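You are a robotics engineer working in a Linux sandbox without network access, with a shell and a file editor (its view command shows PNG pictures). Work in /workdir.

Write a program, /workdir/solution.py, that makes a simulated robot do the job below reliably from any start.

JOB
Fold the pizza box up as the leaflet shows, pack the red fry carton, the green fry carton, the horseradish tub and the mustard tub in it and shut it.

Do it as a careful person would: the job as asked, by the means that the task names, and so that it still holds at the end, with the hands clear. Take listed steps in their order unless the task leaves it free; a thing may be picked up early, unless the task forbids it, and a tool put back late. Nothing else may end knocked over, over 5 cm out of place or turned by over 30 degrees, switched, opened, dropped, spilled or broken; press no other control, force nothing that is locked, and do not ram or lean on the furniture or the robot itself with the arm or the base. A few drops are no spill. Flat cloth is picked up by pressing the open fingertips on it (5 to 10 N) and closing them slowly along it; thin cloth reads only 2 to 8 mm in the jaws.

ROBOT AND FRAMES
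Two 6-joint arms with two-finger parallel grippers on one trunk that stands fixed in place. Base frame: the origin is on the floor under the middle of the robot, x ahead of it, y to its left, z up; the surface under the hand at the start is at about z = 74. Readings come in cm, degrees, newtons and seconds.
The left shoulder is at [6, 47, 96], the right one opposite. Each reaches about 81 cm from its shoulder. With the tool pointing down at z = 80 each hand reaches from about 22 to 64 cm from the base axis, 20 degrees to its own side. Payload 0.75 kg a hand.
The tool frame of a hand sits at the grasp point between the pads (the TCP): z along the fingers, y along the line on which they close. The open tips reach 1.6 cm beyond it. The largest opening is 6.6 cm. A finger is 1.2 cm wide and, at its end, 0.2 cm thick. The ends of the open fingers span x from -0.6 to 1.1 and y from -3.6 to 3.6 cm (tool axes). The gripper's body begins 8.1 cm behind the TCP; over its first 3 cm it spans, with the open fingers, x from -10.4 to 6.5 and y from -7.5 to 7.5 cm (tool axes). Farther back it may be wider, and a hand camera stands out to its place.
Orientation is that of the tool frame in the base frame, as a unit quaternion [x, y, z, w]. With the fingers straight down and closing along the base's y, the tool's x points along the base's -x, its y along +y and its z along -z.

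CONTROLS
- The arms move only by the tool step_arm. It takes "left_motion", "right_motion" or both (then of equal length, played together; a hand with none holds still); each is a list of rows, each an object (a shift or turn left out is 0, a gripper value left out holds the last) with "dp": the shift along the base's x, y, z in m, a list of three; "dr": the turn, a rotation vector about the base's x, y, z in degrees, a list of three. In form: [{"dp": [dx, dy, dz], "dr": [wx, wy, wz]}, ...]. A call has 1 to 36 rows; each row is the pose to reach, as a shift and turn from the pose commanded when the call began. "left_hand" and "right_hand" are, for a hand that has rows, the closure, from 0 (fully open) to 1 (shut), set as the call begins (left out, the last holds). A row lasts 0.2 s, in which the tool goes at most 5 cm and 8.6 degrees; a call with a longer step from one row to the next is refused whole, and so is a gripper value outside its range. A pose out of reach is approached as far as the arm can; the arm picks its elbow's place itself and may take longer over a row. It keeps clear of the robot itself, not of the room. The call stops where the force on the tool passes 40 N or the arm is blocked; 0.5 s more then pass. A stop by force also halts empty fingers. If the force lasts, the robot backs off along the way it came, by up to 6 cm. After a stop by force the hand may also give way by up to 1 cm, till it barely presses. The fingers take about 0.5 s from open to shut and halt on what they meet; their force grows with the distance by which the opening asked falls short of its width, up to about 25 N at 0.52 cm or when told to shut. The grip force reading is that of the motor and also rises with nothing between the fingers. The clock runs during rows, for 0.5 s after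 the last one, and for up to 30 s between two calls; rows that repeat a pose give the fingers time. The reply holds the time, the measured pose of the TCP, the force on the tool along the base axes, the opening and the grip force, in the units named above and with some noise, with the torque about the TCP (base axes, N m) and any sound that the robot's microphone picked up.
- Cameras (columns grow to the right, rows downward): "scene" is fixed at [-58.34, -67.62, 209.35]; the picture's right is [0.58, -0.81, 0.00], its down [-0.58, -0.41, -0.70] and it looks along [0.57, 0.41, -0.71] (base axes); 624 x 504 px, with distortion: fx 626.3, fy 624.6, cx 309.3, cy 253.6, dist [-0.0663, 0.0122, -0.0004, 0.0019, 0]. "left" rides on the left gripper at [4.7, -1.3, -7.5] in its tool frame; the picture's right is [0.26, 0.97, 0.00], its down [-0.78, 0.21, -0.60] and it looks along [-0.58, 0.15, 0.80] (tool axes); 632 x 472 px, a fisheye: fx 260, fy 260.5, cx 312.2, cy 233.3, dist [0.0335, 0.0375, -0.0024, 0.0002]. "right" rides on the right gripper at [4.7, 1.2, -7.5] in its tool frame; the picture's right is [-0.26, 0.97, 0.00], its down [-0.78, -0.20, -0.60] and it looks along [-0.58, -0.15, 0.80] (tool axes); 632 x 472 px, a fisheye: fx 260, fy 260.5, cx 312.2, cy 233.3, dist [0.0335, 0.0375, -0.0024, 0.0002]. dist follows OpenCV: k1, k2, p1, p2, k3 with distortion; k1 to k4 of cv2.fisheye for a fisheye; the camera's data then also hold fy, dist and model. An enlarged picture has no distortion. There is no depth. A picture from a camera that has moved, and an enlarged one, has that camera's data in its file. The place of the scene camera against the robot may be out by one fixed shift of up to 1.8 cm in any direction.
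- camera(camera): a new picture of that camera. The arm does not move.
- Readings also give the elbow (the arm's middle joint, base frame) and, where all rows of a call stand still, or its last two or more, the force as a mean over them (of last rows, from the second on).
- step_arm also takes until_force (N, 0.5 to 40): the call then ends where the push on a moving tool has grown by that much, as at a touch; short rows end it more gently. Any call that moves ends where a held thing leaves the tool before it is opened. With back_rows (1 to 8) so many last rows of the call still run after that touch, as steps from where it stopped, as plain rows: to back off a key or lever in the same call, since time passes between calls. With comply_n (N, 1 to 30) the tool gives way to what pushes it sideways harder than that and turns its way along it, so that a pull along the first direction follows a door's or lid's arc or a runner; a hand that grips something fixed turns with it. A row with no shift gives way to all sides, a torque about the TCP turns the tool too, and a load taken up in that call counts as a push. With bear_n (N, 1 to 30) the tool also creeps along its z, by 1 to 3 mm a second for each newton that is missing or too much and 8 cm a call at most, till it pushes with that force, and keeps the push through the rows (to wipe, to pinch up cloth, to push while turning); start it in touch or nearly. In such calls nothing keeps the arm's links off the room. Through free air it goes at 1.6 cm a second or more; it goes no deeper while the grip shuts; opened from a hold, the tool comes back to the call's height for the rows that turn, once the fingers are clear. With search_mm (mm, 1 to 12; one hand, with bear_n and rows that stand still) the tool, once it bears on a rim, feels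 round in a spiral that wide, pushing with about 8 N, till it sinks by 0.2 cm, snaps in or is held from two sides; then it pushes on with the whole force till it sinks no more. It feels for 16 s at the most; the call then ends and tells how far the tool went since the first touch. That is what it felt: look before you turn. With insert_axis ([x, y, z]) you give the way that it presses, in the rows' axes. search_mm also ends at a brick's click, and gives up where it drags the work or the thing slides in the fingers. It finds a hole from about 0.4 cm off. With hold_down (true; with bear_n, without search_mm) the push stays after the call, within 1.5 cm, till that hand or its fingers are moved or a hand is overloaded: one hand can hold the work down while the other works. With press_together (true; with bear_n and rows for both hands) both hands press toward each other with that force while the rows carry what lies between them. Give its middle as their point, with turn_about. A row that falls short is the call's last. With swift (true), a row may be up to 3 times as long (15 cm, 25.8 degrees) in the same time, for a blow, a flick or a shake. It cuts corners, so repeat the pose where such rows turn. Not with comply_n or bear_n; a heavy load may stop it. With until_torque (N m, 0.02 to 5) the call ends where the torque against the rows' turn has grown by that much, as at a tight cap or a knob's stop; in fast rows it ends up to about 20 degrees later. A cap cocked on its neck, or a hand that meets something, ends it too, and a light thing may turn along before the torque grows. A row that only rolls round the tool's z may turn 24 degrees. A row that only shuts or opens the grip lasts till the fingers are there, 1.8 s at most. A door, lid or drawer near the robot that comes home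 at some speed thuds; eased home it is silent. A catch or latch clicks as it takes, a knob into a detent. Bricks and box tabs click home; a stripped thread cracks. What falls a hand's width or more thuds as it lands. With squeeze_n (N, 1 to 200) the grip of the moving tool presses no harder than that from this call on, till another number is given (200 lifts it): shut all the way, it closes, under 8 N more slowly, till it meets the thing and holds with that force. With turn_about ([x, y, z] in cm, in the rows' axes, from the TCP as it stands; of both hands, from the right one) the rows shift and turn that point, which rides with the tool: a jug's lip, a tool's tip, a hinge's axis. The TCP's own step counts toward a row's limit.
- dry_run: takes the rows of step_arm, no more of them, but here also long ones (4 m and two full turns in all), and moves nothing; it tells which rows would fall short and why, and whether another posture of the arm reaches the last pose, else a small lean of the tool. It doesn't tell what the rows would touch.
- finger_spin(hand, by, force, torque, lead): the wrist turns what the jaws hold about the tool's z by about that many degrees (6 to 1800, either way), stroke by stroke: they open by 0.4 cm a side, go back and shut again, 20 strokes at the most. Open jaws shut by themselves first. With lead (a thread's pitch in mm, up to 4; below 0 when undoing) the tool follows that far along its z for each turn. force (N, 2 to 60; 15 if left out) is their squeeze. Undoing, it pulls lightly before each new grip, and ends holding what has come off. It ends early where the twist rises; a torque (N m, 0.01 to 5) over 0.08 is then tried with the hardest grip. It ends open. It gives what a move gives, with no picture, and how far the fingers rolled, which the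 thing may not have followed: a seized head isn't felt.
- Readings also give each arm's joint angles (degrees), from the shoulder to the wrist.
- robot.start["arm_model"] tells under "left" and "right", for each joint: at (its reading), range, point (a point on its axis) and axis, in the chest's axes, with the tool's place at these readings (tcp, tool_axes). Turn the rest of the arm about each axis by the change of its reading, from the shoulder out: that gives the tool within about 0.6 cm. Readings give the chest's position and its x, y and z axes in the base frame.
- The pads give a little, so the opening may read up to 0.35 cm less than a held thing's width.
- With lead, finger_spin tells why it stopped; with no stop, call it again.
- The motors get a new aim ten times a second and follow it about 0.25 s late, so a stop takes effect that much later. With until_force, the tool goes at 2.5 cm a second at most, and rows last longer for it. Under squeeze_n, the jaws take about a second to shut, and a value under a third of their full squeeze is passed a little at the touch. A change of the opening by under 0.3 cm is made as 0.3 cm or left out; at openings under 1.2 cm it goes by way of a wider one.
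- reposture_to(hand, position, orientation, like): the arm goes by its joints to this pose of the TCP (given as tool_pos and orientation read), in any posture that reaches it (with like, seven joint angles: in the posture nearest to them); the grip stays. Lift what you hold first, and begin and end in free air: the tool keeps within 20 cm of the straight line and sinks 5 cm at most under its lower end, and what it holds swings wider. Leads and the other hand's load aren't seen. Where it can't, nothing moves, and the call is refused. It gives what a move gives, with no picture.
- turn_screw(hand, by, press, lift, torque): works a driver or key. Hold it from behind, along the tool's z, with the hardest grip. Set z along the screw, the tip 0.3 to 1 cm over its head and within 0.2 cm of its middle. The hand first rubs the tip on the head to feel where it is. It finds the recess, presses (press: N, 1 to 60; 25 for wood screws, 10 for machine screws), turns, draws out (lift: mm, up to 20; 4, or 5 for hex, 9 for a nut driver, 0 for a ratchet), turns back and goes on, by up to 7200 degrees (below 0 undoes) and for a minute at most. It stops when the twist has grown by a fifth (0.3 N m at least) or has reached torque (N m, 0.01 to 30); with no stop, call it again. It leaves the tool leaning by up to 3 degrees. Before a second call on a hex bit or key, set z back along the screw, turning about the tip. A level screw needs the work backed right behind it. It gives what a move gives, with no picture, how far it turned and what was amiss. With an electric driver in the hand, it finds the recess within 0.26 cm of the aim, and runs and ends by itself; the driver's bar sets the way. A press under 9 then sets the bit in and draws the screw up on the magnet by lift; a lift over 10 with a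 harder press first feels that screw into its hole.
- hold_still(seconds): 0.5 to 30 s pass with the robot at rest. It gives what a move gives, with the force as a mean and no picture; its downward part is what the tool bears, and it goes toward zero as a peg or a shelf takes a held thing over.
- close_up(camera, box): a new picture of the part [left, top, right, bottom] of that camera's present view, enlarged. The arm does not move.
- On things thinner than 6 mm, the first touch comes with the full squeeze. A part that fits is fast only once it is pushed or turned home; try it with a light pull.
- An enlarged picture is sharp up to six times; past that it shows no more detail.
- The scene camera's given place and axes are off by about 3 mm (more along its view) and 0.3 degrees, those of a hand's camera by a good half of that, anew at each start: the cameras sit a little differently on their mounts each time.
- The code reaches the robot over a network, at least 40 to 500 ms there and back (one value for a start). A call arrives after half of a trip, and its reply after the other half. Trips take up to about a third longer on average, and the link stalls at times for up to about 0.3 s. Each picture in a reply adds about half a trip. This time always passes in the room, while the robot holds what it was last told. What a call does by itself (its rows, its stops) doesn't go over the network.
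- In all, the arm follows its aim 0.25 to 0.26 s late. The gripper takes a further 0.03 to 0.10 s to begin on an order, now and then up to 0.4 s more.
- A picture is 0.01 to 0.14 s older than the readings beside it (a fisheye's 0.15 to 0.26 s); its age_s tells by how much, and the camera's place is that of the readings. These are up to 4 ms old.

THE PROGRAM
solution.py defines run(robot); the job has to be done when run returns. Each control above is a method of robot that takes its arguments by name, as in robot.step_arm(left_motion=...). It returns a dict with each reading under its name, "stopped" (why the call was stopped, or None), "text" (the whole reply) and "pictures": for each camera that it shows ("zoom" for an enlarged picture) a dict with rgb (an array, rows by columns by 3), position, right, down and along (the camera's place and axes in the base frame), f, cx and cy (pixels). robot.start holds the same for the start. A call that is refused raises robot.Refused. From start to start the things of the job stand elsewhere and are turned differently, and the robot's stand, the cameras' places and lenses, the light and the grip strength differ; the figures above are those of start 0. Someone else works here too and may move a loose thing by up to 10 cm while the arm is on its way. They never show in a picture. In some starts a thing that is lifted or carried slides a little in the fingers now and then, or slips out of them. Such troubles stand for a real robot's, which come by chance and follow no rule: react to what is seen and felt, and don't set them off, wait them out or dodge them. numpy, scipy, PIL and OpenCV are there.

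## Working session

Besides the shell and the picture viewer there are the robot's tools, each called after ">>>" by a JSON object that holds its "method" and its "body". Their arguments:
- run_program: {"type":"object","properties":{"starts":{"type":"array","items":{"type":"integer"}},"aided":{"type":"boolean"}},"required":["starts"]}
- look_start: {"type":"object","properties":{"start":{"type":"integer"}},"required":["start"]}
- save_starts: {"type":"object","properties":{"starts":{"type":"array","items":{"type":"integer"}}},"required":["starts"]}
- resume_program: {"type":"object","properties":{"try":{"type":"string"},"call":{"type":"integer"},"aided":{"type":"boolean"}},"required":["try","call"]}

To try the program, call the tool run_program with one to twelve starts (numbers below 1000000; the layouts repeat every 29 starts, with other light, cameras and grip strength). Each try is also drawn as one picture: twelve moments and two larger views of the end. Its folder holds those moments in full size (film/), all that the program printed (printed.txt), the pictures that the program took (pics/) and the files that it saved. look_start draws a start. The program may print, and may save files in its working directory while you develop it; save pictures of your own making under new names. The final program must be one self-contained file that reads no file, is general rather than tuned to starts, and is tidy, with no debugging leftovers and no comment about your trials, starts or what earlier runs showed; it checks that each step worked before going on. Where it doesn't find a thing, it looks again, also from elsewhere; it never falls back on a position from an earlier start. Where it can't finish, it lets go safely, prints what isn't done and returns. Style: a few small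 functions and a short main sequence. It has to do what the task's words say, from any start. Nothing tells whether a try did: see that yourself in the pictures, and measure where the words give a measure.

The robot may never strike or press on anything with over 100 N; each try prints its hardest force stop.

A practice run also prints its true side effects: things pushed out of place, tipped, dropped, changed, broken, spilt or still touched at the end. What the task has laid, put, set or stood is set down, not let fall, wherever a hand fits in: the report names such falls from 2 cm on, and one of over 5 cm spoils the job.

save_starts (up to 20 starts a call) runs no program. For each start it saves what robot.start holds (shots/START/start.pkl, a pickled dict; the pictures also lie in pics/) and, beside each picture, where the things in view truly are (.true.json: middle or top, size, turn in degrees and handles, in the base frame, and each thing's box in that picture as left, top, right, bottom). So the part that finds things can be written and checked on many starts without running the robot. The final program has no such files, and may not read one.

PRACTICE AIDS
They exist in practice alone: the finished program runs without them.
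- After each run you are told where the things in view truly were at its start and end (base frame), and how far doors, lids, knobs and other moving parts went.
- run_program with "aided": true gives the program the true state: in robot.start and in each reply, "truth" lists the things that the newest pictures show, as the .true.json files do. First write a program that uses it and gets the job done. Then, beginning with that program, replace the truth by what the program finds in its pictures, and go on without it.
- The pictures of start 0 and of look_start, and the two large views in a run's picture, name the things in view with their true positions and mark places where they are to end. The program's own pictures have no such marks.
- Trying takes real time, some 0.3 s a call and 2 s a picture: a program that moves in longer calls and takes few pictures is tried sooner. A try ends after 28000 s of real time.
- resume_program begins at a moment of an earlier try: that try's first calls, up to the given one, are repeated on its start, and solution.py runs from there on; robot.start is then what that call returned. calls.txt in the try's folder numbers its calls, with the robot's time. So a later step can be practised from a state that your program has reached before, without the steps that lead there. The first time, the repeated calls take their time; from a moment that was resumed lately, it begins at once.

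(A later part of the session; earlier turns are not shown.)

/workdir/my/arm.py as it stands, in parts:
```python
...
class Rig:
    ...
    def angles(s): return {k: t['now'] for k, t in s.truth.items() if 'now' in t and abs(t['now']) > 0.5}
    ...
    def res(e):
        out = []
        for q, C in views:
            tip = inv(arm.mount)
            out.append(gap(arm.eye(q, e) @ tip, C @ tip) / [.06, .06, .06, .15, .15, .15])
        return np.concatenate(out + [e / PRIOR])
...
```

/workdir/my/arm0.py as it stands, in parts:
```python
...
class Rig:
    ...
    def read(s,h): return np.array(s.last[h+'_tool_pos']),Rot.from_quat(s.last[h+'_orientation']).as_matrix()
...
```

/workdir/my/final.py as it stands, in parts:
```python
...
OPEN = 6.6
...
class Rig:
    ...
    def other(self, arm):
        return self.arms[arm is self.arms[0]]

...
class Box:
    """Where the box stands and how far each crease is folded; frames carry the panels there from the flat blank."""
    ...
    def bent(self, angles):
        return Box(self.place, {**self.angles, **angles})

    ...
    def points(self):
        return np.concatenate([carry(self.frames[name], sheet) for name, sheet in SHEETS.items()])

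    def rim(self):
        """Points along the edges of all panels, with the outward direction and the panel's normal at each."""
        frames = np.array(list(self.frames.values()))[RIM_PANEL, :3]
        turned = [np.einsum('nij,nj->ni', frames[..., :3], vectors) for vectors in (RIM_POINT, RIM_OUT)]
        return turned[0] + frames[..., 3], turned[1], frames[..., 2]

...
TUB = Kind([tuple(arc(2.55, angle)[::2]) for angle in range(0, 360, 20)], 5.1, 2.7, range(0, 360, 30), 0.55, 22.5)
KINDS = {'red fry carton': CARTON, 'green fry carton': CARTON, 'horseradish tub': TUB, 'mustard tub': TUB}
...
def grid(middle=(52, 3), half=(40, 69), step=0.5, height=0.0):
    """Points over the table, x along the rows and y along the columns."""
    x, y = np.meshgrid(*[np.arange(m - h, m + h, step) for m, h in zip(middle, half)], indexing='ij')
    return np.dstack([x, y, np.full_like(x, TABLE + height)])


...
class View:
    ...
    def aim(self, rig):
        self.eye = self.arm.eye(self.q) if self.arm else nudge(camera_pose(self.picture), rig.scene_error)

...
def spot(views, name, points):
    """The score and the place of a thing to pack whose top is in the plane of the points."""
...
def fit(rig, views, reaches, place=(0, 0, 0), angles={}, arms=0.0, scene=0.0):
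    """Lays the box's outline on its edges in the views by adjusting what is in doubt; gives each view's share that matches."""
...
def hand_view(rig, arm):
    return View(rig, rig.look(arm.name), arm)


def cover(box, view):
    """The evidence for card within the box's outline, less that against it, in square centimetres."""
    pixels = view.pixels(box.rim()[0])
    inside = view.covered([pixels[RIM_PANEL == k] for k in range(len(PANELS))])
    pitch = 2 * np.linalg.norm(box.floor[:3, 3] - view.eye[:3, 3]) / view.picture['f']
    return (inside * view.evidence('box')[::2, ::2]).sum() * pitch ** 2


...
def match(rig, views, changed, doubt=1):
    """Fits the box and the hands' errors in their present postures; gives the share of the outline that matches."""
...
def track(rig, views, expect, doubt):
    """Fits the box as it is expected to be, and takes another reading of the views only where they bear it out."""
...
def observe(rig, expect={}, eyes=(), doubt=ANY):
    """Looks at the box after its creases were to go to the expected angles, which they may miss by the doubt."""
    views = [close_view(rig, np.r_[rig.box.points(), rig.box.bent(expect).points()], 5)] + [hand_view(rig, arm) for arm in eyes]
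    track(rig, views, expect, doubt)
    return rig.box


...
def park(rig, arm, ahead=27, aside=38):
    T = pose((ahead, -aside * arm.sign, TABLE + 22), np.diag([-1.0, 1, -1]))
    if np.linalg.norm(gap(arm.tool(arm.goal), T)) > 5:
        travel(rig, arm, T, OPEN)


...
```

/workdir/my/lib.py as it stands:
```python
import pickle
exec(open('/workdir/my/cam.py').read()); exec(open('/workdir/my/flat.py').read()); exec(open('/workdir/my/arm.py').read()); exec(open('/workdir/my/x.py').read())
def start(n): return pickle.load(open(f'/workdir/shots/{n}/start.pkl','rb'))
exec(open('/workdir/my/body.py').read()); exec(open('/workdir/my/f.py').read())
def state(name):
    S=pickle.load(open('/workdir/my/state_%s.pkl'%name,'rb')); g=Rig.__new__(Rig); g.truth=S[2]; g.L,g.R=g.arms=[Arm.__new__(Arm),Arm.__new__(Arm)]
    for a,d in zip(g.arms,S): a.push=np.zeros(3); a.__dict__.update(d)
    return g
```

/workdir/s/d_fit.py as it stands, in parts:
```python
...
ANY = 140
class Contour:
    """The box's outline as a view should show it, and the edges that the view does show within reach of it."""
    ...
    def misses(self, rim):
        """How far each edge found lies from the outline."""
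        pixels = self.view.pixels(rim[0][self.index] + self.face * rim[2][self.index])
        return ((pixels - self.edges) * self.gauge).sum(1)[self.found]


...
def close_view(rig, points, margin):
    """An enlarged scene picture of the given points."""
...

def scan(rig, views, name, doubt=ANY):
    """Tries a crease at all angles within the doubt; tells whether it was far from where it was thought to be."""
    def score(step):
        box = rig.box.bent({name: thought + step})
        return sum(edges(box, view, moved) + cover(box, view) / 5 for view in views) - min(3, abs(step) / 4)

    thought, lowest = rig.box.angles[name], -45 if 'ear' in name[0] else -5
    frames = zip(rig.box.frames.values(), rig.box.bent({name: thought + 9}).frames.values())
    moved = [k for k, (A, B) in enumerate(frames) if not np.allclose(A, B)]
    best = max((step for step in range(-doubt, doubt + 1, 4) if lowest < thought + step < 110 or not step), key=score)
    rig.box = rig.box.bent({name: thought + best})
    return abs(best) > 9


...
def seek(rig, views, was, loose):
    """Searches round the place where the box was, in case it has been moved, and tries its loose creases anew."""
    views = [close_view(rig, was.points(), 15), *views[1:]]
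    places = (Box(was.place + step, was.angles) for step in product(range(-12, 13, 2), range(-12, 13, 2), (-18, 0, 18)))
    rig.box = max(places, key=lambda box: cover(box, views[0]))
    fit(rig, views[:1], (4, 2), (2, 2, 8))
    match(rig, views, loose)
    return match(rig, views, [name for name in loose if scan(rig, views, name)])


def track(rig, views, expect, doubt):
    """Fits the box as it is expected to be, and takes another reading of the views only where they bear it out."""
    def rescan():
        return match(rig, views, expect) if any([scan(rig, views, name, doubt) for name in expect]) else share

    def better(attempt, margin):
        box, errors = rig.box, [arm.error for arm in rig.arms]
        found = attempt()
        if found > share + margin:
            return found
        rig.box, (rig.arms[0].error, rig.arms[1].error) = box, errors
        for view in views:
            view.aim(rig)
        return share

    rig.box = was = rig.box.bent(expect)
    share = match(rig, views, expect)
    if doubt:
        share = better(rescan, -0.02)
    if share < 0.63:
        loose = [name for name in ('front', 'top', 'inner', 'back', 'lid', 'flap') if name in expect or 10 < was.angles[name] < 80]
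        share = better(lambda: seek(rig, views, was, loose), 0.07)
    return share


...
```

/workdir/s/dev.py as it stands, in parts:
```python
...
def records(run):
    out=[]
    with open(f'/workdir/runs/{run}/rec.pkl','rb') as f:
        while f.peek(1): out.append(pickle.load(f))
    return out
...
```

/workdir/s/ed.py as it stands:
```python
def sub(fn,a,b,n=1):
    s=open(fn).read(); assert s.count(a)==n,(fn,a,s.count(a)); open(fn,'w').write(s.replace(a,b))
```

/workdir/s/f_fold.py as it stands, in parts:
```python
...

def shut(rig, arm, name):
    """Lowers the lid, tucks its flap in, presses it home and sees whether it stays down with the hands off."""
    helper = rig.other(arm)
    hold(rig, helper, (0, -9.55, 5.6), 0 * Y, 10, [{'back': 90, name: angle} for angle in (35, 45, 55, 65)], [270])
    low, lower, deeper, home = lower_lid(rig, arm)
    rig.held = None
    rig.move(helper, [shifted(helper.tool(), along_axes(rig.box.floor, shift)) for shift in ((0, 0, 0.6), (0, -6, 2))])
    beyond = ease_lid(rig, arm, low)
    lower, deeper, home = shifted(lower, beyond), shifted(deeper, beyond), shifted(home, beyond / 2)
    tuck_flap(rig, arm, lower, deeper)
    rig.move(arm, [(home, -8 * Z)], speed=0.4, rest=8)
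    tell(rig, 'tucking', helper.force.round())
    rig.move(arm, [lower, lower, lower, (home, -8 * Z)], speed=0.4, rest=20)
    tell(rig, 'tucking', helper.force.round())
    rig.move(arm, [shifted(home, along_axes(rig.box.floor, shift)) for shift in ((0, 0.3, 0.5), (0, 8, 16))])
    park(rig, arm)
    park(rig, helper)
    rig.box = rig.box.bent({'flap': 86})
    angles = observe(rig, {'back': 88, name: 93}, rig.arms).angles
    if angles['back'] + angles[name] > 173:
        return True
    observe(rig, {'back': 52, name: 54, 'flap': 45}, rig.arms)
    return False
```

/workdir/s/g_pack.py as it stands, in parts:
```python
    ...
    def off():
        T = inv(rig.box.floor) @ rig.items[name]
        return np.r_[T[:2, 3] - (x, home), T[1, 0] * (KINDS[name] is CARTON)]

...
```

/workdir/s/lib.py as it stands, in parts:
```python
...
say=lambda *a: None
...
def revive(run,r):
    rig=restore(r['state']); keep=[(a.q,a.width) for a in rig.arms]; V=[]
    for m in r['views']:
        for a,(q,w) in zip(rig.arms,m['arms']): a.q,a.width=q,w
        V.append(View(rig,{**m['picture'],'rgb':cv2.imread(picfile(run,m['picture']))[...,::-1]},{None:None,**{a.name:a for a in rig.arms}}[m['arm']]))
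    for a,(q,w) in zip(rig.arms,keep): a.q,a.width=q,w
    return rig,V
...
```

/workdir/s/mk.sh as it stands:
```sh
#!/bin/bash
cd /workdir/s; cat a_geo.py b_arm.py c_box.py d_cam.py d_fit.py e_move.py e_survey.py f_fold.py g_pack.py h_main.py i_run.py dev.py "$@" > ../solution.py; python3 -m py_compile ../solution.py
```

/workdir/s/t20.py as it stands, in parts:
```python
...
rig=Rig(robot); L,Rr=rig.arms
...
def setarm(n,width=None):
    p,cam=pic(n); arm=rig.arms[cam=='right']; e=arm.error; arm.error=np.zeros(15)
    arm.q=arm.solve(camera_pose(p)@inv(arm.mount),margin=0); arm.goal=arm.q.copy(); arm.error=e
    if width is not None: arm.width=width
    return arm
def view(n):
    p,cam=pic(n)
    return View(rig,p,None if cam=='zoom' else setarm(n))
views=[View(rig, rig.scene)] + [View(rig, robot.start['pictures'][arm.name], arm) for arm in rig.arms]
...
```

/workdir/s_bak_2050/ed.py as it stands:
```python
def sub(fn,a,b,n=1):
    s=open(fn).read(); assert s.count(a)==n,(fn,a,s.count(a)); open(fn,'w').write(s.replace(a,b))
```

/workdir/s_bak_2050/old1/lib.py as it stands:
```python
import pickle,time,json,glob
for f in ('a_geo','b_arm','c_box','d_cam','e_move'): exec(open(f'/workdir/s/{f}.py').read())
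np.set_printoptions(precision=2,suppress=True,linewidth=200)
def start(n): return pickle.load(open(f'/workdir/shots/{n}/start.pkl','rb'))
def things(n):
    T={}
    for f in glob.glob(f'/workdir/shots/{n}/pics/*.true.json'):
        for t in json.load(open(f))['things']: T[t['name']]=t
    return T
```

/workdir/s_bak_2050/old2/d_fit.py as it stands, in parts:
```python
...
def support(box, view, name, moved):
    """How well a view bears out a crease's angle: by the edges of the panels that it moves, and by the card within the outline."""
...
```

View /workdir/my/a.png

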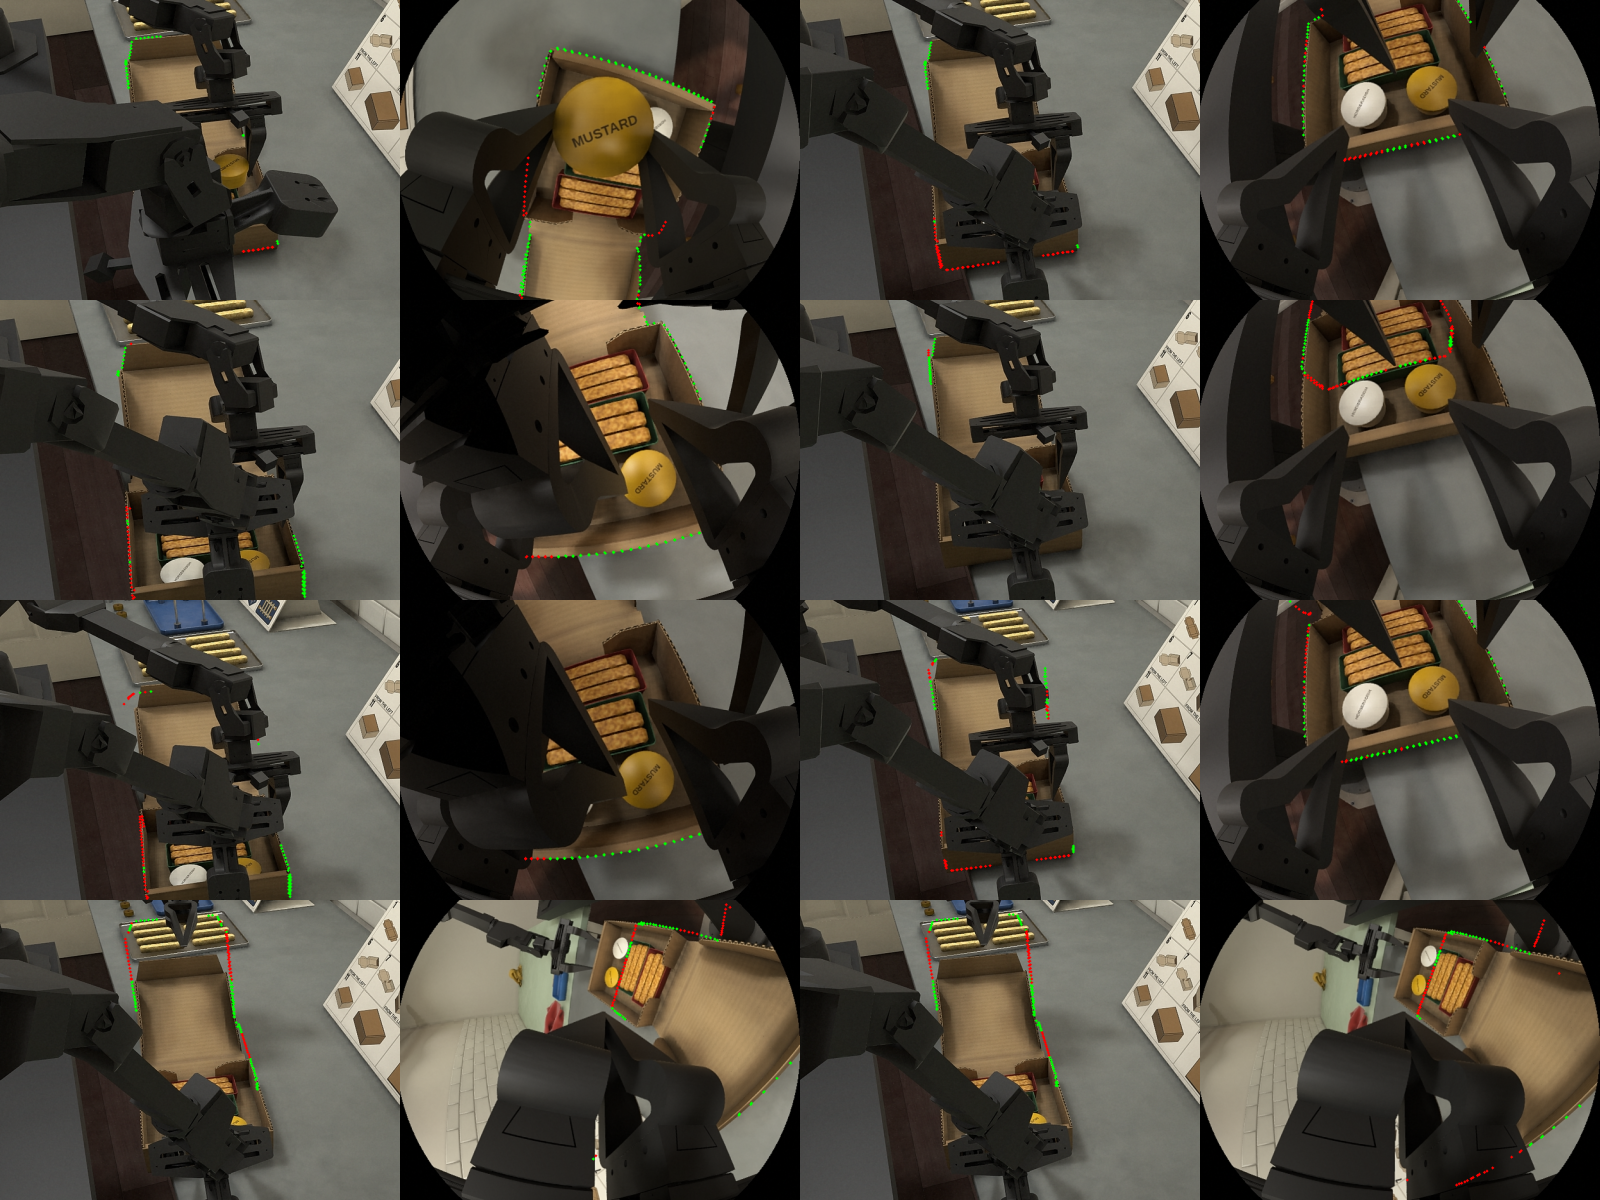

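```bash
nproc; cd /workdir/s; cat reg.py; cd ../runs; python3 - <<'E'
import re,glob
n=low=0
for f in sorted(glob.glob('08[4-8]*/res.txt')):
    for l in open(f):
        m=re.match(r'\s+seen off (\d+) \[(.*?)\] ([\d.]+)(.*)',l)
        if m:
            d=[float(x) for x in m[2].split()]; s=float(m[3]); low+=s<.63
            big=[x for x in re.findall(r'(\S+) (-?\d+)/(-?\d+)',m[4]) if abs(int(x[1])-int(x[2]))>25 and x[0] in('back','lid','front')]
            if max(abs(d[0]),abs(d[1]))>1.5 or abs(d[2])>4 or big: print(f[:12],l.strip())
print(low)
E
```

```text
2
exec(open('/workdir/s/lib.py').read())
import os
def tb(r):
    t=r['truth']
    if 'pizza box' not in t: return None
    b=t['pizza box']; return Box((*b['centre'][:2],b['yaw']),{k:t[v]['now'] for k,v in NAMES.items() if v in t})
def cover2(box, view):
    pixels = view.pixels(box.rim()[0])
    inside = view.covered([pixels[RIM_PANEL == k] for k in range(len(PANELS))])
    ev=view.evidence('box')+0.3*view.seen*ramp(view.light,-0.9,-1.3)
    return (inside * ev[::2, ::2]).sum() * (2 * np.linalg.norm(box.floor[:3, 3] - view.eye[:3, 3]) / view.picture['f']) ** 2
cover1=cover
out=[]
for run in sys.argv[2:]:
    for r in (records(run) if os.path.exists(f'/workdir/runs/{run}/rec.pkl') else []):
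        if r['kind']!='track' or r['sure'] not in (28,140) or not r['expect']: continue
        t=tb(r)
        if t is None: continue
        e=r['expect']
        if any(NAMES[k] not in r['truth'] for k in e): continue
        rig,V=revive(run,r); rig.box=rig.box.bent(e)
        s0=match(rig,V,e); b0=rig.box; errs=[a.error for a in rig.arms]
        row=dict(run=run,n=r['state']['n'],e=e,true={k:t.angles[k] for k in e},m=(s0,{k:b0.angles[k] for k in e}))
        for tag,cover in (('c1',cover1),('c2',cover2)):
            rig.box=b0; rig.arms[0].error,rig.arms[1].error=errs
            for v in V: v.aim(rig)
            if any([scan(rig,V,k,r['sure']) for k in e]):
                s=match(rig,V,e); row[tag]=(s,{k:rig.box.angles[k] for k in e})
        out.append(row)
        worst=max(abs(row['m'][1][k]-row['true'][k]) for k in e)
        if 'c1' in row or 'c2' in row or worst>12:
            f=lambda d:'/'.join('%.0f'%v for v in d.values())
            print(run,row['n'],[SHORT[k] for k in e],'true',f(row['true']),*[f"{t} {row[t][0]:.2f} {f(row[t][1])}" for t in ('m','c1','c2') if t in row],flush=True)
pickle.dump(out,open(sys.argv[1],'wb')); print(len(out))
084_start106 seen off 663 [ 0.12  0.18 -0.17] 0.87 lid 83/53
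088_start179 seen off 534 [0.07 2.   1.3 ] 0.81
088_start179 seen off 538 [0.03 2.42 1.68] 0.78
54
```

```bash
cd /workdir/s; cp -r /workdir/s /workdir/s_bak_2145; python3 - <<'E'
from ed import sub
sub('d_fit.py','''def scan(rig, views, name, doubt=ANY):''','''def support(box, views):
    """How many points of the box's outline lie on edges in the views."""
    return sum((np.abs(Contour(box, view, 0.4).misses(box.rim())) < 0.2).sum() for view in views)


def scan(rig, views, name, doubt=ANY):''')
sub('d_fit.py','''    views = [close_view(rig, was.points(), 15), *views[1:]]
''','')
sub('d_fit.py','''    def better(attempt, margin):
        box, errors = rig.box, [arm.error for arm in rig.arms]
        found = attempt()
        if found > share + margin:
''','''    def better(attempt, margin, least=0):
        box, errors = rig.box, [arm.error for arm in rig.arms]
        found = attempt()
        say('better', round(share, 2), round(found, 2), least, support(rig.box, views), rig.box.place, rig.box.angles['back'])
        if found > share + margin and support(rig.box, views) >= least:
''')
sub('d_fit.py','''        share = better(lambda: seek(rig, views, was, loose), 0.07)
''','''        views = [close_view(rig, was.points(), 15), *views[1:]]
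        share = better(lambda: seek(rig, views, was, loose), 0.07, 1.1 * support(rig.box, views))
''')
E
sed -i 's/^ang={/say=print\nang={/' t20.py; time python3 t20.py
```

```text
True [ 46.44   9.01 -13.2 ]
[0.94 0.92 0.88 0.9  0.88 0.9  0.91 0.92 0.88 0.92 0.92 0.85 0.73 0.93] [ 46.54   8.88 -13.29] [-0.17 -0.37  0.67  0.15 -0.05 -0.12]
better 0.65 0.65 0 139 [35.65 -1.42 -7.26] 29.25904085023151
550 0.65 [35.65 -1.42 -7.26] back 29 lid 1 flap 61
better 0.43 0.43 0 82 [35.55 -1.8  -7.48] 29.91169654686513
better 0.43 0.24 90.2 49 [ 34.54   9.07 -12.49] 20.58423368750942
559 0.43 [35.55 -1.8  -7.48] back 30 lid 2 flap 61
better 0.63 0.63 0 99 [35.58 -1.79 -7.36] 29.7637554711151
563 0.63 [35.58 -1.79 -7.36] back 30 lid 1 flap 61
better 0.38 0.38 0 73 [35.51 -1.81 -7.59] 30.129019178565542
better 0.38 0.67 79.2 72 [36.01  9.74 -8.24] 10.48132953407912
568 0.38 [35.51 -1.81 -7.59] back 30 lid 2 flap 61
better 0.6 0.6 0 98 [35.58 -1.79 -7.41] 29.928765171845146
better 0.6 0.49 110.00000000000001 98 [35.61 -1.72 -7.46] 30.092821217811693
572 0.60 [35.58 -1.79 -7.41] back 30 lid 2 flap 61
better 0.49 0.49 0 95 [35.56 -1.83 -7.45] 29.71356175744385
better 0.49 0.31 106.7 41 [ 33.95   9.47 -15.22] 22.189408371888664
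576 0.49 [35.56 -1.83 -7.45] back 30 lid 2 flap 61
better 0.79 0.79 0 279 [35.66 -1.2  -7.47] 28.94825608452379
584 0.79 [35.66 -1.2  -7.47] back 29 lid 2 flap 66
better 0.76 0.76 0 250 [35.69 -1.05 -7.45] 28.627532452682715
588 0.76 [35.69 -1.05 -7.45] back 29 lid 2 flap 67
real	1m9.344s
user	1m16.925s
sys	0m0.448s
```

View /workdir/my/a.png

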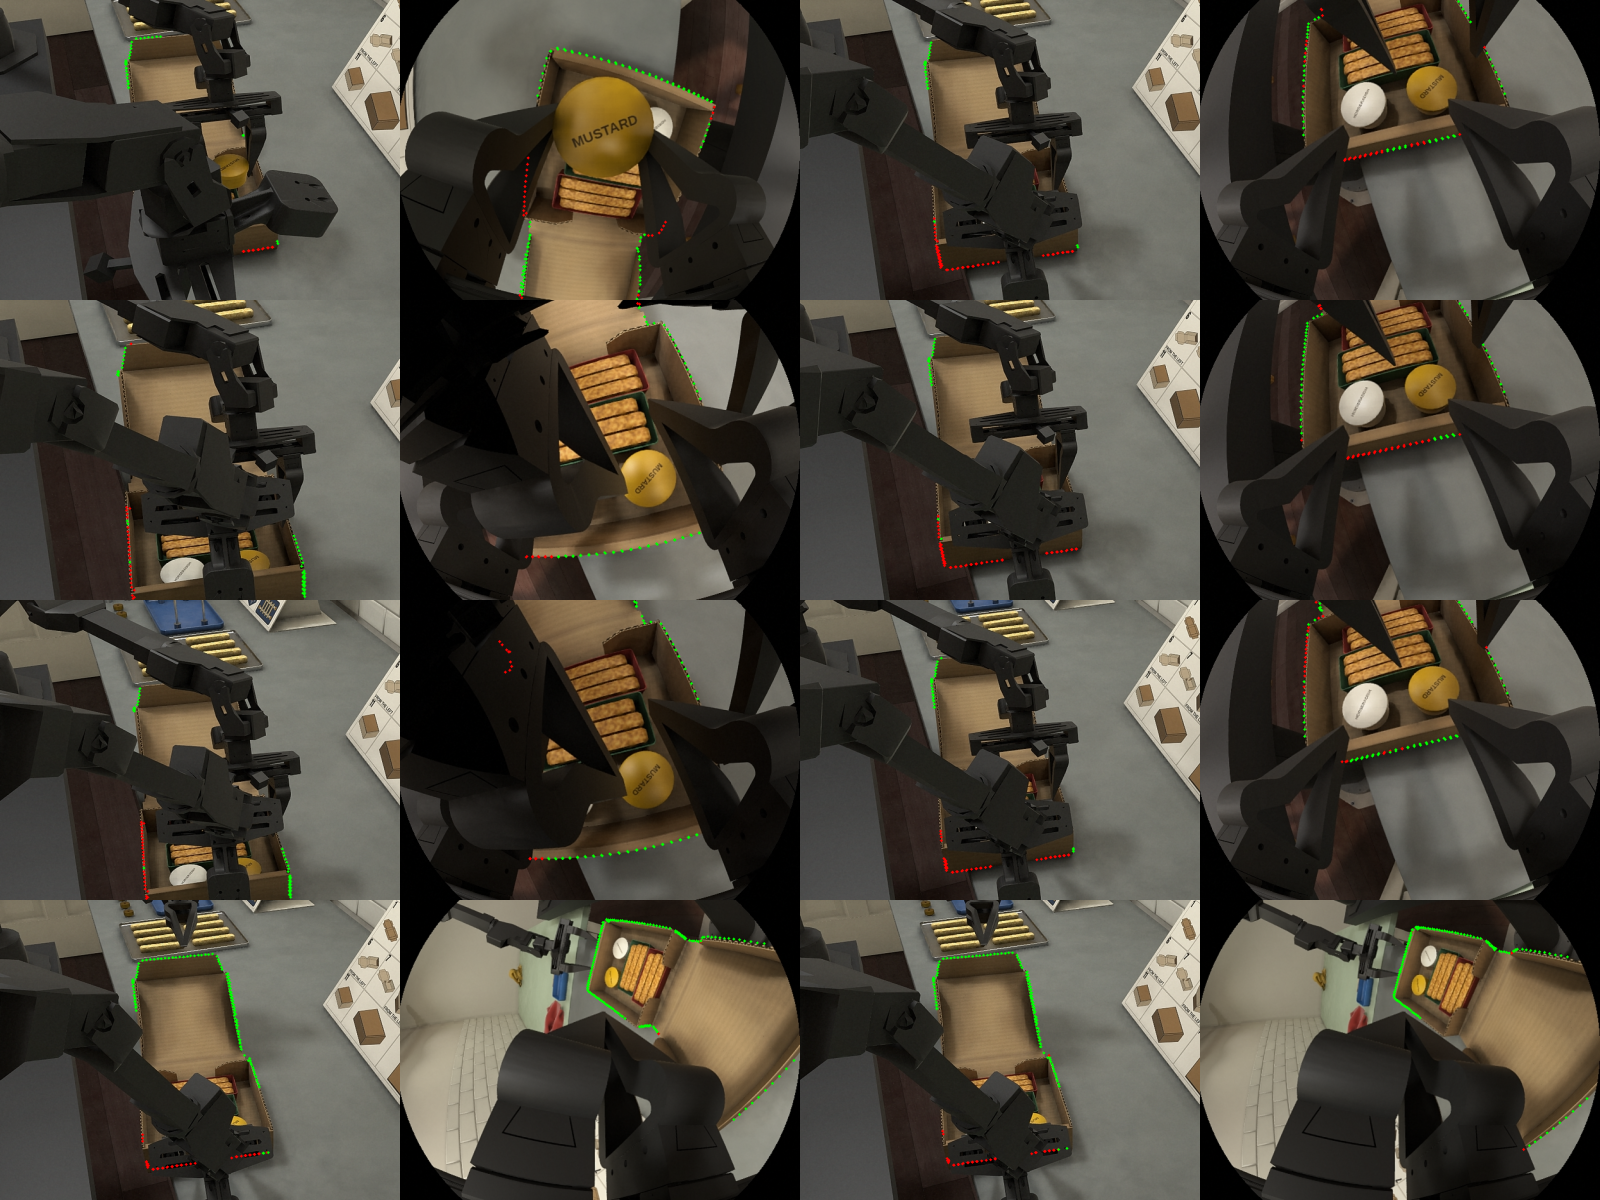

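```bash
cd /workdir/s; cat > t21.py <<'E'
exec(open('/workdir/s/lib.py').read())
import os,random
cv2.setNumThreads(1)
mode=sys.argv[1]; random.seed(1); rng=np.random.default_rng(1)
def tb(r):
    t=r['truth']
    if 'pizza box' not in t: return None
    b=t['pizza box']; return Box((*b['centre'][:2],b['yaw']),{k:t[v]['now'] for k,v in NAMES.items() if v in t})
def seek2(rig, views, was, loose):
    places = (Box(was.place + step, was.angles) for step in product(range(-12, 13, 2), range(-12, 13, 2), (-18, 0, 18)))
    rig.box = max(places, key=lambda box: sum(cover(box, view) for view in views))
    fit(rig, views[:1], (4, 2), (2, 2, 8))
    match(rig, views, loose)
    return match(rig, views, [name for name in loose if scan(rig, views, name)])
cases=[]
for run in sorted(os.listdir('/workdir/runs')):
    if not re.match(r'08[4-8]',run): continue
    low={int(m[1]) for l in open(f'/workdir/runs/{run}/res.txt') if (m:=re.match(r'\s+seen off (\d+) \[(.*?)\] ([\d.]+)',l)) and float(m[3])<.56}
    R=[r for r in records(run) if r['kind']=='track' and tb(r) is not None]
    if mode=='low': cases+=[(run,r) for r in R if any(0<=n-r['state']['n']<=2 for n in low)]
    else: cases+=[(run,r) for r in random.sample([r for r in R if not r['expect'] and len(r['views'])>1],1)]
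print(len(cases),flush=True)
t0=time.time()
for run,r in cases:
    if time.time()-t0>200: break
    rig,V=revive(run,r); t=tb(r); e=r['expect']
    rig.box=rig.box.bent(e)
    if mode!='low':
        a=rng.uniform(0,6.28); d=rng.uniform(4,10); rig.box=Box(rig.box.place+(d*np.cos(a),d*np.sin(a),rng.uniform(-12,12)),rig.box.angles)
    was=rig.box; s=match(rig,V,e); b0=rig.box; sup=support(b0,V); errs=[a.error for a in rig.arms]
    err=lambda: '%.1f'%np.linalg.norm((rig.box.place-t.place)[:2])
    line=f"{run[4:]} {r['state']['n']} first {s:.2f} {sup} e{err()}"
    loose = [name for name in ('front', 'top', 'inner', 'back', 'lid', 'flap') if name in e or 10 < was.angles[name] < 80]
    if s<.63:
      for f in (seek,seek2):
        rig.box=b0; rig.arms[0].error,rig.arms[1].error=errs
        for v in V: v.aim(rig)
        s1=f(rig,V,was,loose); line+=f" | {s1:.2f} {support(rig.box,V)} e{err()}"
    print(line,flush=True)
E
export OMP_NUM_THREADS=1 OPENBLAS_NUM_THREADS=1; (python3 t21.py low > /tmp/low.txt 2>&1 & python3 t21.py pert > /tmp/pert.txt 2>&1; wait); cat /tmp/low.txt /tmp/pert.txt
```

```text
18
start108 548 first 0.53 197 e0.2 | 0.53 194 e0.2 | 0.53 194 e0.2
start108 678 first 0.54 265 e0.2 | 0.54 266 e0.2 | 0.54 266 e0.2
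start108 687 first 0.48 151 e0.2 | 0.48 151 e0.2 | 0.48 153 e0.2
start108 710 first 0.35 108 e0.5 | 0.37 109 e0.4 | 0.35 106 e0.4
start89 402 first 0.38 114 e1.2 | 0.19 13 e8.9 | 0.39 115 e1.3
start89 418 first 0.51 67 e0.9 | 0.51 67 e1.0 | 0.18 22 e20.5
start89 568 first 0.17 27 e0.9 | 0.01 0 e13.2 | 0.17 23 e5.2
start95 285 first 0.52 111 e0.1 | 0.52 111 e0.1 | 0.09 7 e14.2
start128 649 first 0.46 120 e0.1 | 0.47 119 e0.2 | 0.47 119 e0.2
start138 397 first 0.42 108 e0.3 | 0.06 12 e2.6 | 0.39 114 e0.3
start142 582 first 0.53 116 e0.5 | 0.54 119 e0.5 | 0.54 119 e0.5
start155 333 first 0.51 101 e0.6 | 0.38 67 e13.7 | 0.51 101 e0.7
49
start100 125 first 0.06 9 e9.2 | 0.83 191 e0.5 | 0.21 46 e10.4
start101 455 first 0.10 36 e3.6 | 0.84 126 e0.4 | 0.83 126 e0.3
start106 625 first 0.71 178 e2.4
start108 556 first 0.17 45 e7.1 | 0.65 222 e0.2 | 0.64 219 e0.2
start109 99 first 0.11 18 e8.1 | 0.91 163 e0.2 | 0.13 15 e3.6
start113 238 first 0.15 26 e4.3 | 0.73 234 e0.1 | 0.73 234 e0.1
start87 123 first 0.37 83 e4.7 | 0.93 185 e0.3 | 0.18 38 e16.4
start89 452 first 0.37 50 e7.1 | 0.83 116 e0.9 | 0.05 11 e19.7
start90 400 first 0.39 86 e7.0 | 0.89 203 e0.3 | 0.01 1 e15.7
start92 360 first 0.34 217 e1.9 | 0.84 397 e0.2 | 0.84 395 e0.2
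start95 535 first 0.30 53 e4.8 | 0.84 217 e0.2 | 0.85 216 e0.2
start99 328 first 0.10 27 e6.9 | 0.88 240 e0.2 | 0.88 240 e0.2
start121 174 first 0.12 24 e6.1 | 0.87 191 e0.1 | 0.87 192 e0.1
start123 88 first 0.05 10 e6.9 | 0.88 188 e0.3 | 0.89 190 e0.3
start128 405 first 0.50 274 e1.1 | 0.90 402 e0.2 | 0.90 404 e0.2
```

```bash
cd /workdir/s; python3 - <<'E'
from ed import sub
sub('d_fit.py','1.1 * support(rig.box, views))','1.25 * support(rig.box, views))')
E
cat > t22.py <<'E'
__name__='x'
exec(open('t20.py').read())
say=lambda *a: None
L.width=0; setarm(577)
for z,h,z2 in ((584,[585],586),(627,[628,629],630)):
  if z==627: L.width=OPEN
  for k in h: setarm(k)
  V=[view(z)]+[view(k) for k in h]
  close_view=lambda *a: view(z2)
  for place in ((35.6,-1.8,-7.4),(37,10,-7.5)):
    for e in ({'back':52,'lid':54,'flap':45},{'back':88,'lid':93,'flap':86},{'back':30,'lid':0,'flap':60}):
        rig.box=Box(place,ang)
        s=_track(rig,V,e,ANY)
        print(z,place,list(e.values()),'%.2f'%s,support(rig.box,V),rig.box.place,*[f'{k} {rig.box.angles[k]:.0f}' for k in ('back','lid','flap')],flush=True)
E
time python3 t22.py
```

```text
True [ 46.44   9.01 -13.2 ]
[0.94 0.92 0.88 0.9  0.88 0.9  0.91 0.92 0.88 0.92 0.92 0.85 0.73 0.93] [ 46.54   8.88 -13.29] [-0.17 -0.37  0.67  0.15 -0.05 -0.12]
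584 (35.6, -1.8, -7.4) [52, 54, 45] 0.70 249 [35.68 -1.39 -7.38] back 1 lid 41 flap 40
584 (35.6, -1.8, -7.4) [88, 93, 86] 0.48 197 [35.69 -1.09 -7.55] back 105 lid 76 flap 66
584 (35.6, -1.8, -7.4) [30, 0, 60] 0.78 266 [35.69 -1.11 -7.45] back 29 lid 2 flap 63
584 (37, 10, -7.5) [52, 54, 45] 0.46 93 [37.29 10.37 -7.7 ] back 46 lid 61 flap 48
584 (37, 10, -7.5) [88, 93, 86] 0.41 109 [ 37.87  18.59 -10.18] back 18 lid 99 flap 86
584 (37, 10, -7.5) [30, 0, 60] 0.34 94 [37.17  9.92 -7.62] back 72 lid 1 flap 54
627 (35.6, -1.8, -7.4) [52, 54, 45] 0.59 105 [35.41 -3.38 -8.38] back -4 lid 27 flap 19
627 (35.6, -1.8, -7.4) [88, 93, 86] 0.35 53 [35.57 -2.68 -8.13] back 79 lid 93 flap 86
627 (35.6, -1.8, -7.4) [30, 0, 60] 0.65 137 [35.8  -1.62 -7.37] back 24 lid -2 flap 61
627 (37, 10, -7.5) [52, 54, 45] 0.35 76 [37.35  8.97 -9.22] back 46 lid 11 flap 45
627 (37, 10, -7.5) [88, 93, 86] 0.37 72 [36.38  9.2  -8.59] back 92 lid 85 flap 86
627 (37, 10, -7.5) [30, 0, 60] 0.35 73 [ 37.43   8.94 -10.11] back 62 lid -9 flap 52
real	3m42.120s
user	3m48.832s
sys	0m0.450s
```

```bash
cd /workdir/s; python3 - <<'E'
from ed import sub
sub('f_fold.py','''def shut(rig, arm, name):
    """Lowers the lid, tucks its flap in, presses it home and sees whether it stays down with the hands off."""
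    helper = rig.other(arm)
''','''def tubs_show(rig, arm):
    """Whether the packed tubs are to be seen from over the box."""
    x, y = rig.box.place[:2]
    park(rig, arm, x - 4, -arm.sign * y + 4)
    views = [hand_view(rig, arm)]
    park(rig, arm)
    return all(spot(views, name, grid((x, y), (18, 18), 0.3, TUB.height))[0] > TUB.score for name, kind in KINDS.items() if kind is TUB)


def find_lid(rig):
    """Reads the angles of a lid that is not shut: it has sprung back half way, or it has not been bent at all."""
    was, found = rig.box, []
    guesses = {'back': 52, 'lid': 54, 'flap': 45}, {'back': 30, 'lid': 0, 'flap': 60}
    views = [close_view(rig, np.concatenate([was.bent(guess).points() for guess in guesses]), 5)] + [hand_view(rig, arm) for arm in rig.arms]
    for guess in guesses:
        rig.box = was
        track(rig, views, guess, ANY)
        found.append((support(rig.box, views), rig.box))
    rig.box = max(found, key=lambda entry: entry[0])[1]


def shut(rig, arm, name):
    """Lowers the lid, tucks its flap in, presses it home and sees whether it stays down with the hands off."""
    helper = rig.other(arm)
    park(rig, arm)
''')
sub('f_fold.py','''    if angles['back'] + angles[name] > 173:
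        return True
    observe(rig, {'back': 52, name: 54, 'flap': 45}, rig.arms)
''','''    if angles['back'] + angles[name] > 173 and not tubs_show(rig, arm):
        return True
    find_lid(rig)
''')
E
cd ../runs; grep -l "NOT DONE shut" 0[78]*/res.txt; grep -c "TROUBLE" 08[4-8]*/res.txt | grep -v ':0'; grep -h TROUBLE 08[4-8]*/res.txt | cut -c1-200
```

```text
076_start19/res.txt
076_start3/res.txt
076_start8/res.txt
078_start11/res.txt
078_start18/res.txt
078_start27/res.txt
079_start1/res.txt
080_start32/res.txt
080_start54/res.txt
084_start100/res.txt
084_start106/res.txt
084_start106/res.txt:1
084_start113/res.txt:5
085_start129/res.txt:1
085_start135/res.txt:5
085_start141/res.txt:1
088_start191/res.txt:5
[313 682s] TROUBLE Failed('the right arm cannot reach [56.  1. 81.]') [('push_ear', 1215), ('approach', 807), ('travel', 782)] | 42.4 10.6 74.1 -173.0  S-=88 FE-=90 BE-=36
[244 485s] TROUBLE Failed('the work does not stay in its place') [('fold_ear', 1112), ('approach', 815)] | 39.6 11.4 74.1 -176.0 
[280 540s] TROUBLE Failed('the work does not stay in its place') [('fold_ear', 1112), ('approach', 815)] | 39.5 11.3 74.1 -176.0 
[316 596s] TROUBLE Failed('the work does not stay in its place') [('fold_ear', 1112), ('approach', 815)] | 39.4 11.3 74.1 -176.0 
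[352 652s] TROUBLE Failed('the work does not stay in its place') [('fold_ear', 1112), ('approach', 815)] | 39.5 11.4 74.1 -176.0 
[388 708s] TROUBLE Failed('the work does not stay in its place') [('fold_ear', 1112), ('approach', 815)] | 39.4 11.2 74.1 -176.0 
[293 535s] TROUBLE Failed('the right arm cannot reach [59.  2. 81.]') [('push_ear', 1222), ('approach', 808), ('travel', 783)] | 44.2 11.5 74.1 -170.0  S-=88 FE-=90 BE-=41
[467 851s] TROUBLE Failed('the work does not stay in its place') [('pack', 1650), ('shove', 1616), ('approach', 819)] | 39.1 3.2 74.1 -175.0 
[492 887s] TROUBLE Failed('the work does not stay in its place') [('pack', 1650), ('shove', 1616), ('approach', 819)] | 39.1 3.2 74.1 -175.0 
[517 922s] TROUBLE Failed('the work does not stay in its place') [('pack', 1650), ('shove', 1616), ('approach', 819)] | 39.1 3.2 74.1 -175.0 
[542 957s] TROUBLE Failed('the work does not stay in its place') [('pack', 1650), ('shove', 1616), ('approach', 819)] | 39.1 3.2 74.1 -175.0 
[567 993s] TROUBLE Failed('the work does not stay in its place') [('pack', 1650), ('shove', 1616), ('approach', 819)] | 39.1 3.2 74.1 -175.0 
[548 1080s] TROUBLE Failed('no posture reaches the work') [('shut', 1382), ('lower_lid', 1351), ('choose', 763)] | 36.8 3.2 74.1 -173.0  front=90
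[482 942s] TROUBLE Failed('no posture reaches the work') [('pack', 1710), ('make_room', 1652), ('slide', 1027), ('choose', 781)] | 36.0 3.7 74.1 -173.0 
[490 956s] TROUBLE Failed('no posture reaches the work') [('pack', 1710), ('make_room', 1652), ('slide', 1027), ('choose', 781)] | 36.0 3.7 74.1 -173.0 
[498 970s] TROUBLE Failed('no posture reaches the work') [('pack', 1710), ('make_room', 1652), ('slide', 1027), ('choose', 781)] | 36.0 3.7 74.1 -173.0 
[506 984s] TROUBLE Failed('no posture reaches the work') [('pack', 1710), ('make_room', 1652), ('slide', 1027), ('choose', 781)] | 36.0 3.7 74.1 -173.0 
[514 999s] TROUBLE Failed('no posture reaches the work') [('pack', 1710), ('make_room', 1652), ('slide', 1027), ('choose', 781)] | 36.0 3.7 74.1 -173.0 
```

```bash
cd /workdir/s; python3 - <<'E'
from ed import sub
sub('f_fold.py','''    """Whether the packed tubs are to be seen from over the box."""
    x, y = rig.box.place[:2]
    park(rig, arm, x - 4, -arm.sign * y + 4)
    views = [hand_view(rig, arm)]
    park(rig, arm)
    return all(spot(views, name, grid((x, y), (18, 18), 0.3, TUB.height))[0] > TUB.score for name, kind in KINDS.items() if kind is TUB)
''','''    """Whether the packed tubs are still to be seen from above."""
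    tubs = [name for name, kind in KINDS.items() if kind is TUB]
    x, y = np.mean([rig.items[name][:2, 3] for name in tubs], 0)
    with suppress(Failed):
        park(rig, arm, x - 4, -arm.sign * y)
    views = [hand_view(rig, arm)]
    scores = [spot(views, name, grid((x, y), (12, 12), 0.25, TUB.height))[0] for name in tubs]
    say('tubs', scores)
    return min(scores) > TUB.score
''')
sub('f_fold.py','not tubs_show(rig, arm)','not tubs_show(rig, helper)')
E
cat > t23.py <<'E'
exec(open('/workdir/s/lib.py').read())
track=_track
for run in ('084_start100','084_start106','080_start32','080_start54','079_start1','078_start27'):
    for r in records(run):
        if r['kind']=='track' and r['expect'].get('back')==52:
            rig,V=revive(run,r); rig.tried=[]
            close_view=lambda *a: V[0]
            hand_view=lambda rig,arm: [v for v in V if v.arm is arm][0]
            _s=support
            def support(b,v):
                s=_s(b,v); 
                if sys._getframe(1).f_code.co_name=='find_lid': print('   ',s,*[round(b.angles[k]) for k in ('back','lid','flap')])
                return s
            find_lid(rig); support=_s
            t=r['truth']
            print(run,[round(rig.box.angles[k]) for k in ('back','lid','flap')],[t[NAMES[k]]['now'] if NAMES[k] in t else None for k in ('back','lid','flap')],flush=True)
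E
time python3 t23.py
```

```text
    318 52 55 52
    210 93 -1 60
084_start100 [52, 55, 52] [None, 53.6, None]
    295 57 53 45
    354 96 4 60
084_start106 [96, 4, 60] [None, 53.2, None]
real	0m45.950s
user	0m54.374s
sys	0m0.639s
```

```bash
cd /workdir/s; python3 - <<'E'
from ed import sub
sub('f_fold.py','''    was, found = rig.box, []
    guesses = {'back': 52, 'lid': 54, 'flap': 45}, {'back': 30, 'lid': 0, 'flap': 60}
    views = [close_view(rig, np.concatenate([was.bent(guess).points() for guess in guesses]), 5)] + [hand_view(rig, arm) for arm in rig.arms]
    for guess in guesses:
        rig.box = was
        track(rig, views, guess, ANY)
        found.append((support(rig.box, views), rig.box))
    rig.box = max(found, key=lambda entry: entry[0])[1]
''','''    def fitness(guess):
        rig.box = was.bent(guess)
        match(rig, views, guess)
        return support(rig.box, views)

    was, guesses = rig.box, [{'back': 52, 'lid': 54, 'flap': 45}, {'back': 30, 'lid': 0, 'flap': 60}]
    views = [close_view(rig, np.concatenate([was.bent(guess).points() for guess in guesses]), 5)]
    views += [hand_view(rig, arm) for arm in rig.arms]
    likeliest, rig.box = max(guesses, key=fitness), was
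    track(rig, views, likeliest, ANY)
''')
E
sed -i "s/=='find_lid'/=='fitness'/" t23.py
cat > t22.py <<'E'
__name__='x'
exec(open('t20.py').read())
say=lambda *a: None
track=_track
L.width=OPEN
for k in (628,629): setarm(k)
V=[view(630)]+[view(k) for k in (628,629)]
close_view=lambda *a: V[0]
hand_view=lambda rig,arm: [v for v in V if v.arm is arm][0]
rig.box=Box((35.6,-1.8,-7.4),ang).bent({'back':88,'lid':93,'flap':86})
find_lid(rig); print(rig.box.place,*[f'{k} {rig.box.angles[k]:.0f}' for k in ('back','lid','flap')],flush=True)
for k in (557,560,573,585):
    v=view(k); print(k,[spot([v],name,grid((35,-6.6),(12,12),.25,TUB.height))[0] for name in ('horseradish tub','mustard tub')])
E
export OMP_NUM_THREADS=1 OPENBLAS_NUM_THREADS=1; (python3 t22.py & python3 t23.py; wait)
```

```text
    318 52 55 52
    189 31 0 60
084_start100 [52, 55, 52] [None, 53.6, None]
    352 53 53 45
    240 34 2 60
084_start106 [57, 53, 45] [None, 53.2, None]
True [ 46.44   9.01 -13.2 ]
[0.94 0.92 0.88 0.9  0.88 0.9  0.91 0.92 0.88 0.92 0.92 0.85 0.73 0.93] [ 46.54   8.88 -13.29] [-0.17 -0.37  0.67  0.15 -0.05 -0.12]
[35.72 -1.83 -7.71] back 21 lid 0 flap 66
557 [np.float64(0.8025322031646673), np.float64(0.8634430107535225)]
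560 [np.float64(1.2136083598892016), np.float64(0.7770343699255011)]
573 [np.float64(0.5257360540620641), np.float64(0.7694464093036195)]
585 [np.float64(1.152676574973678), np.float64(0.6946272912364748)]
```

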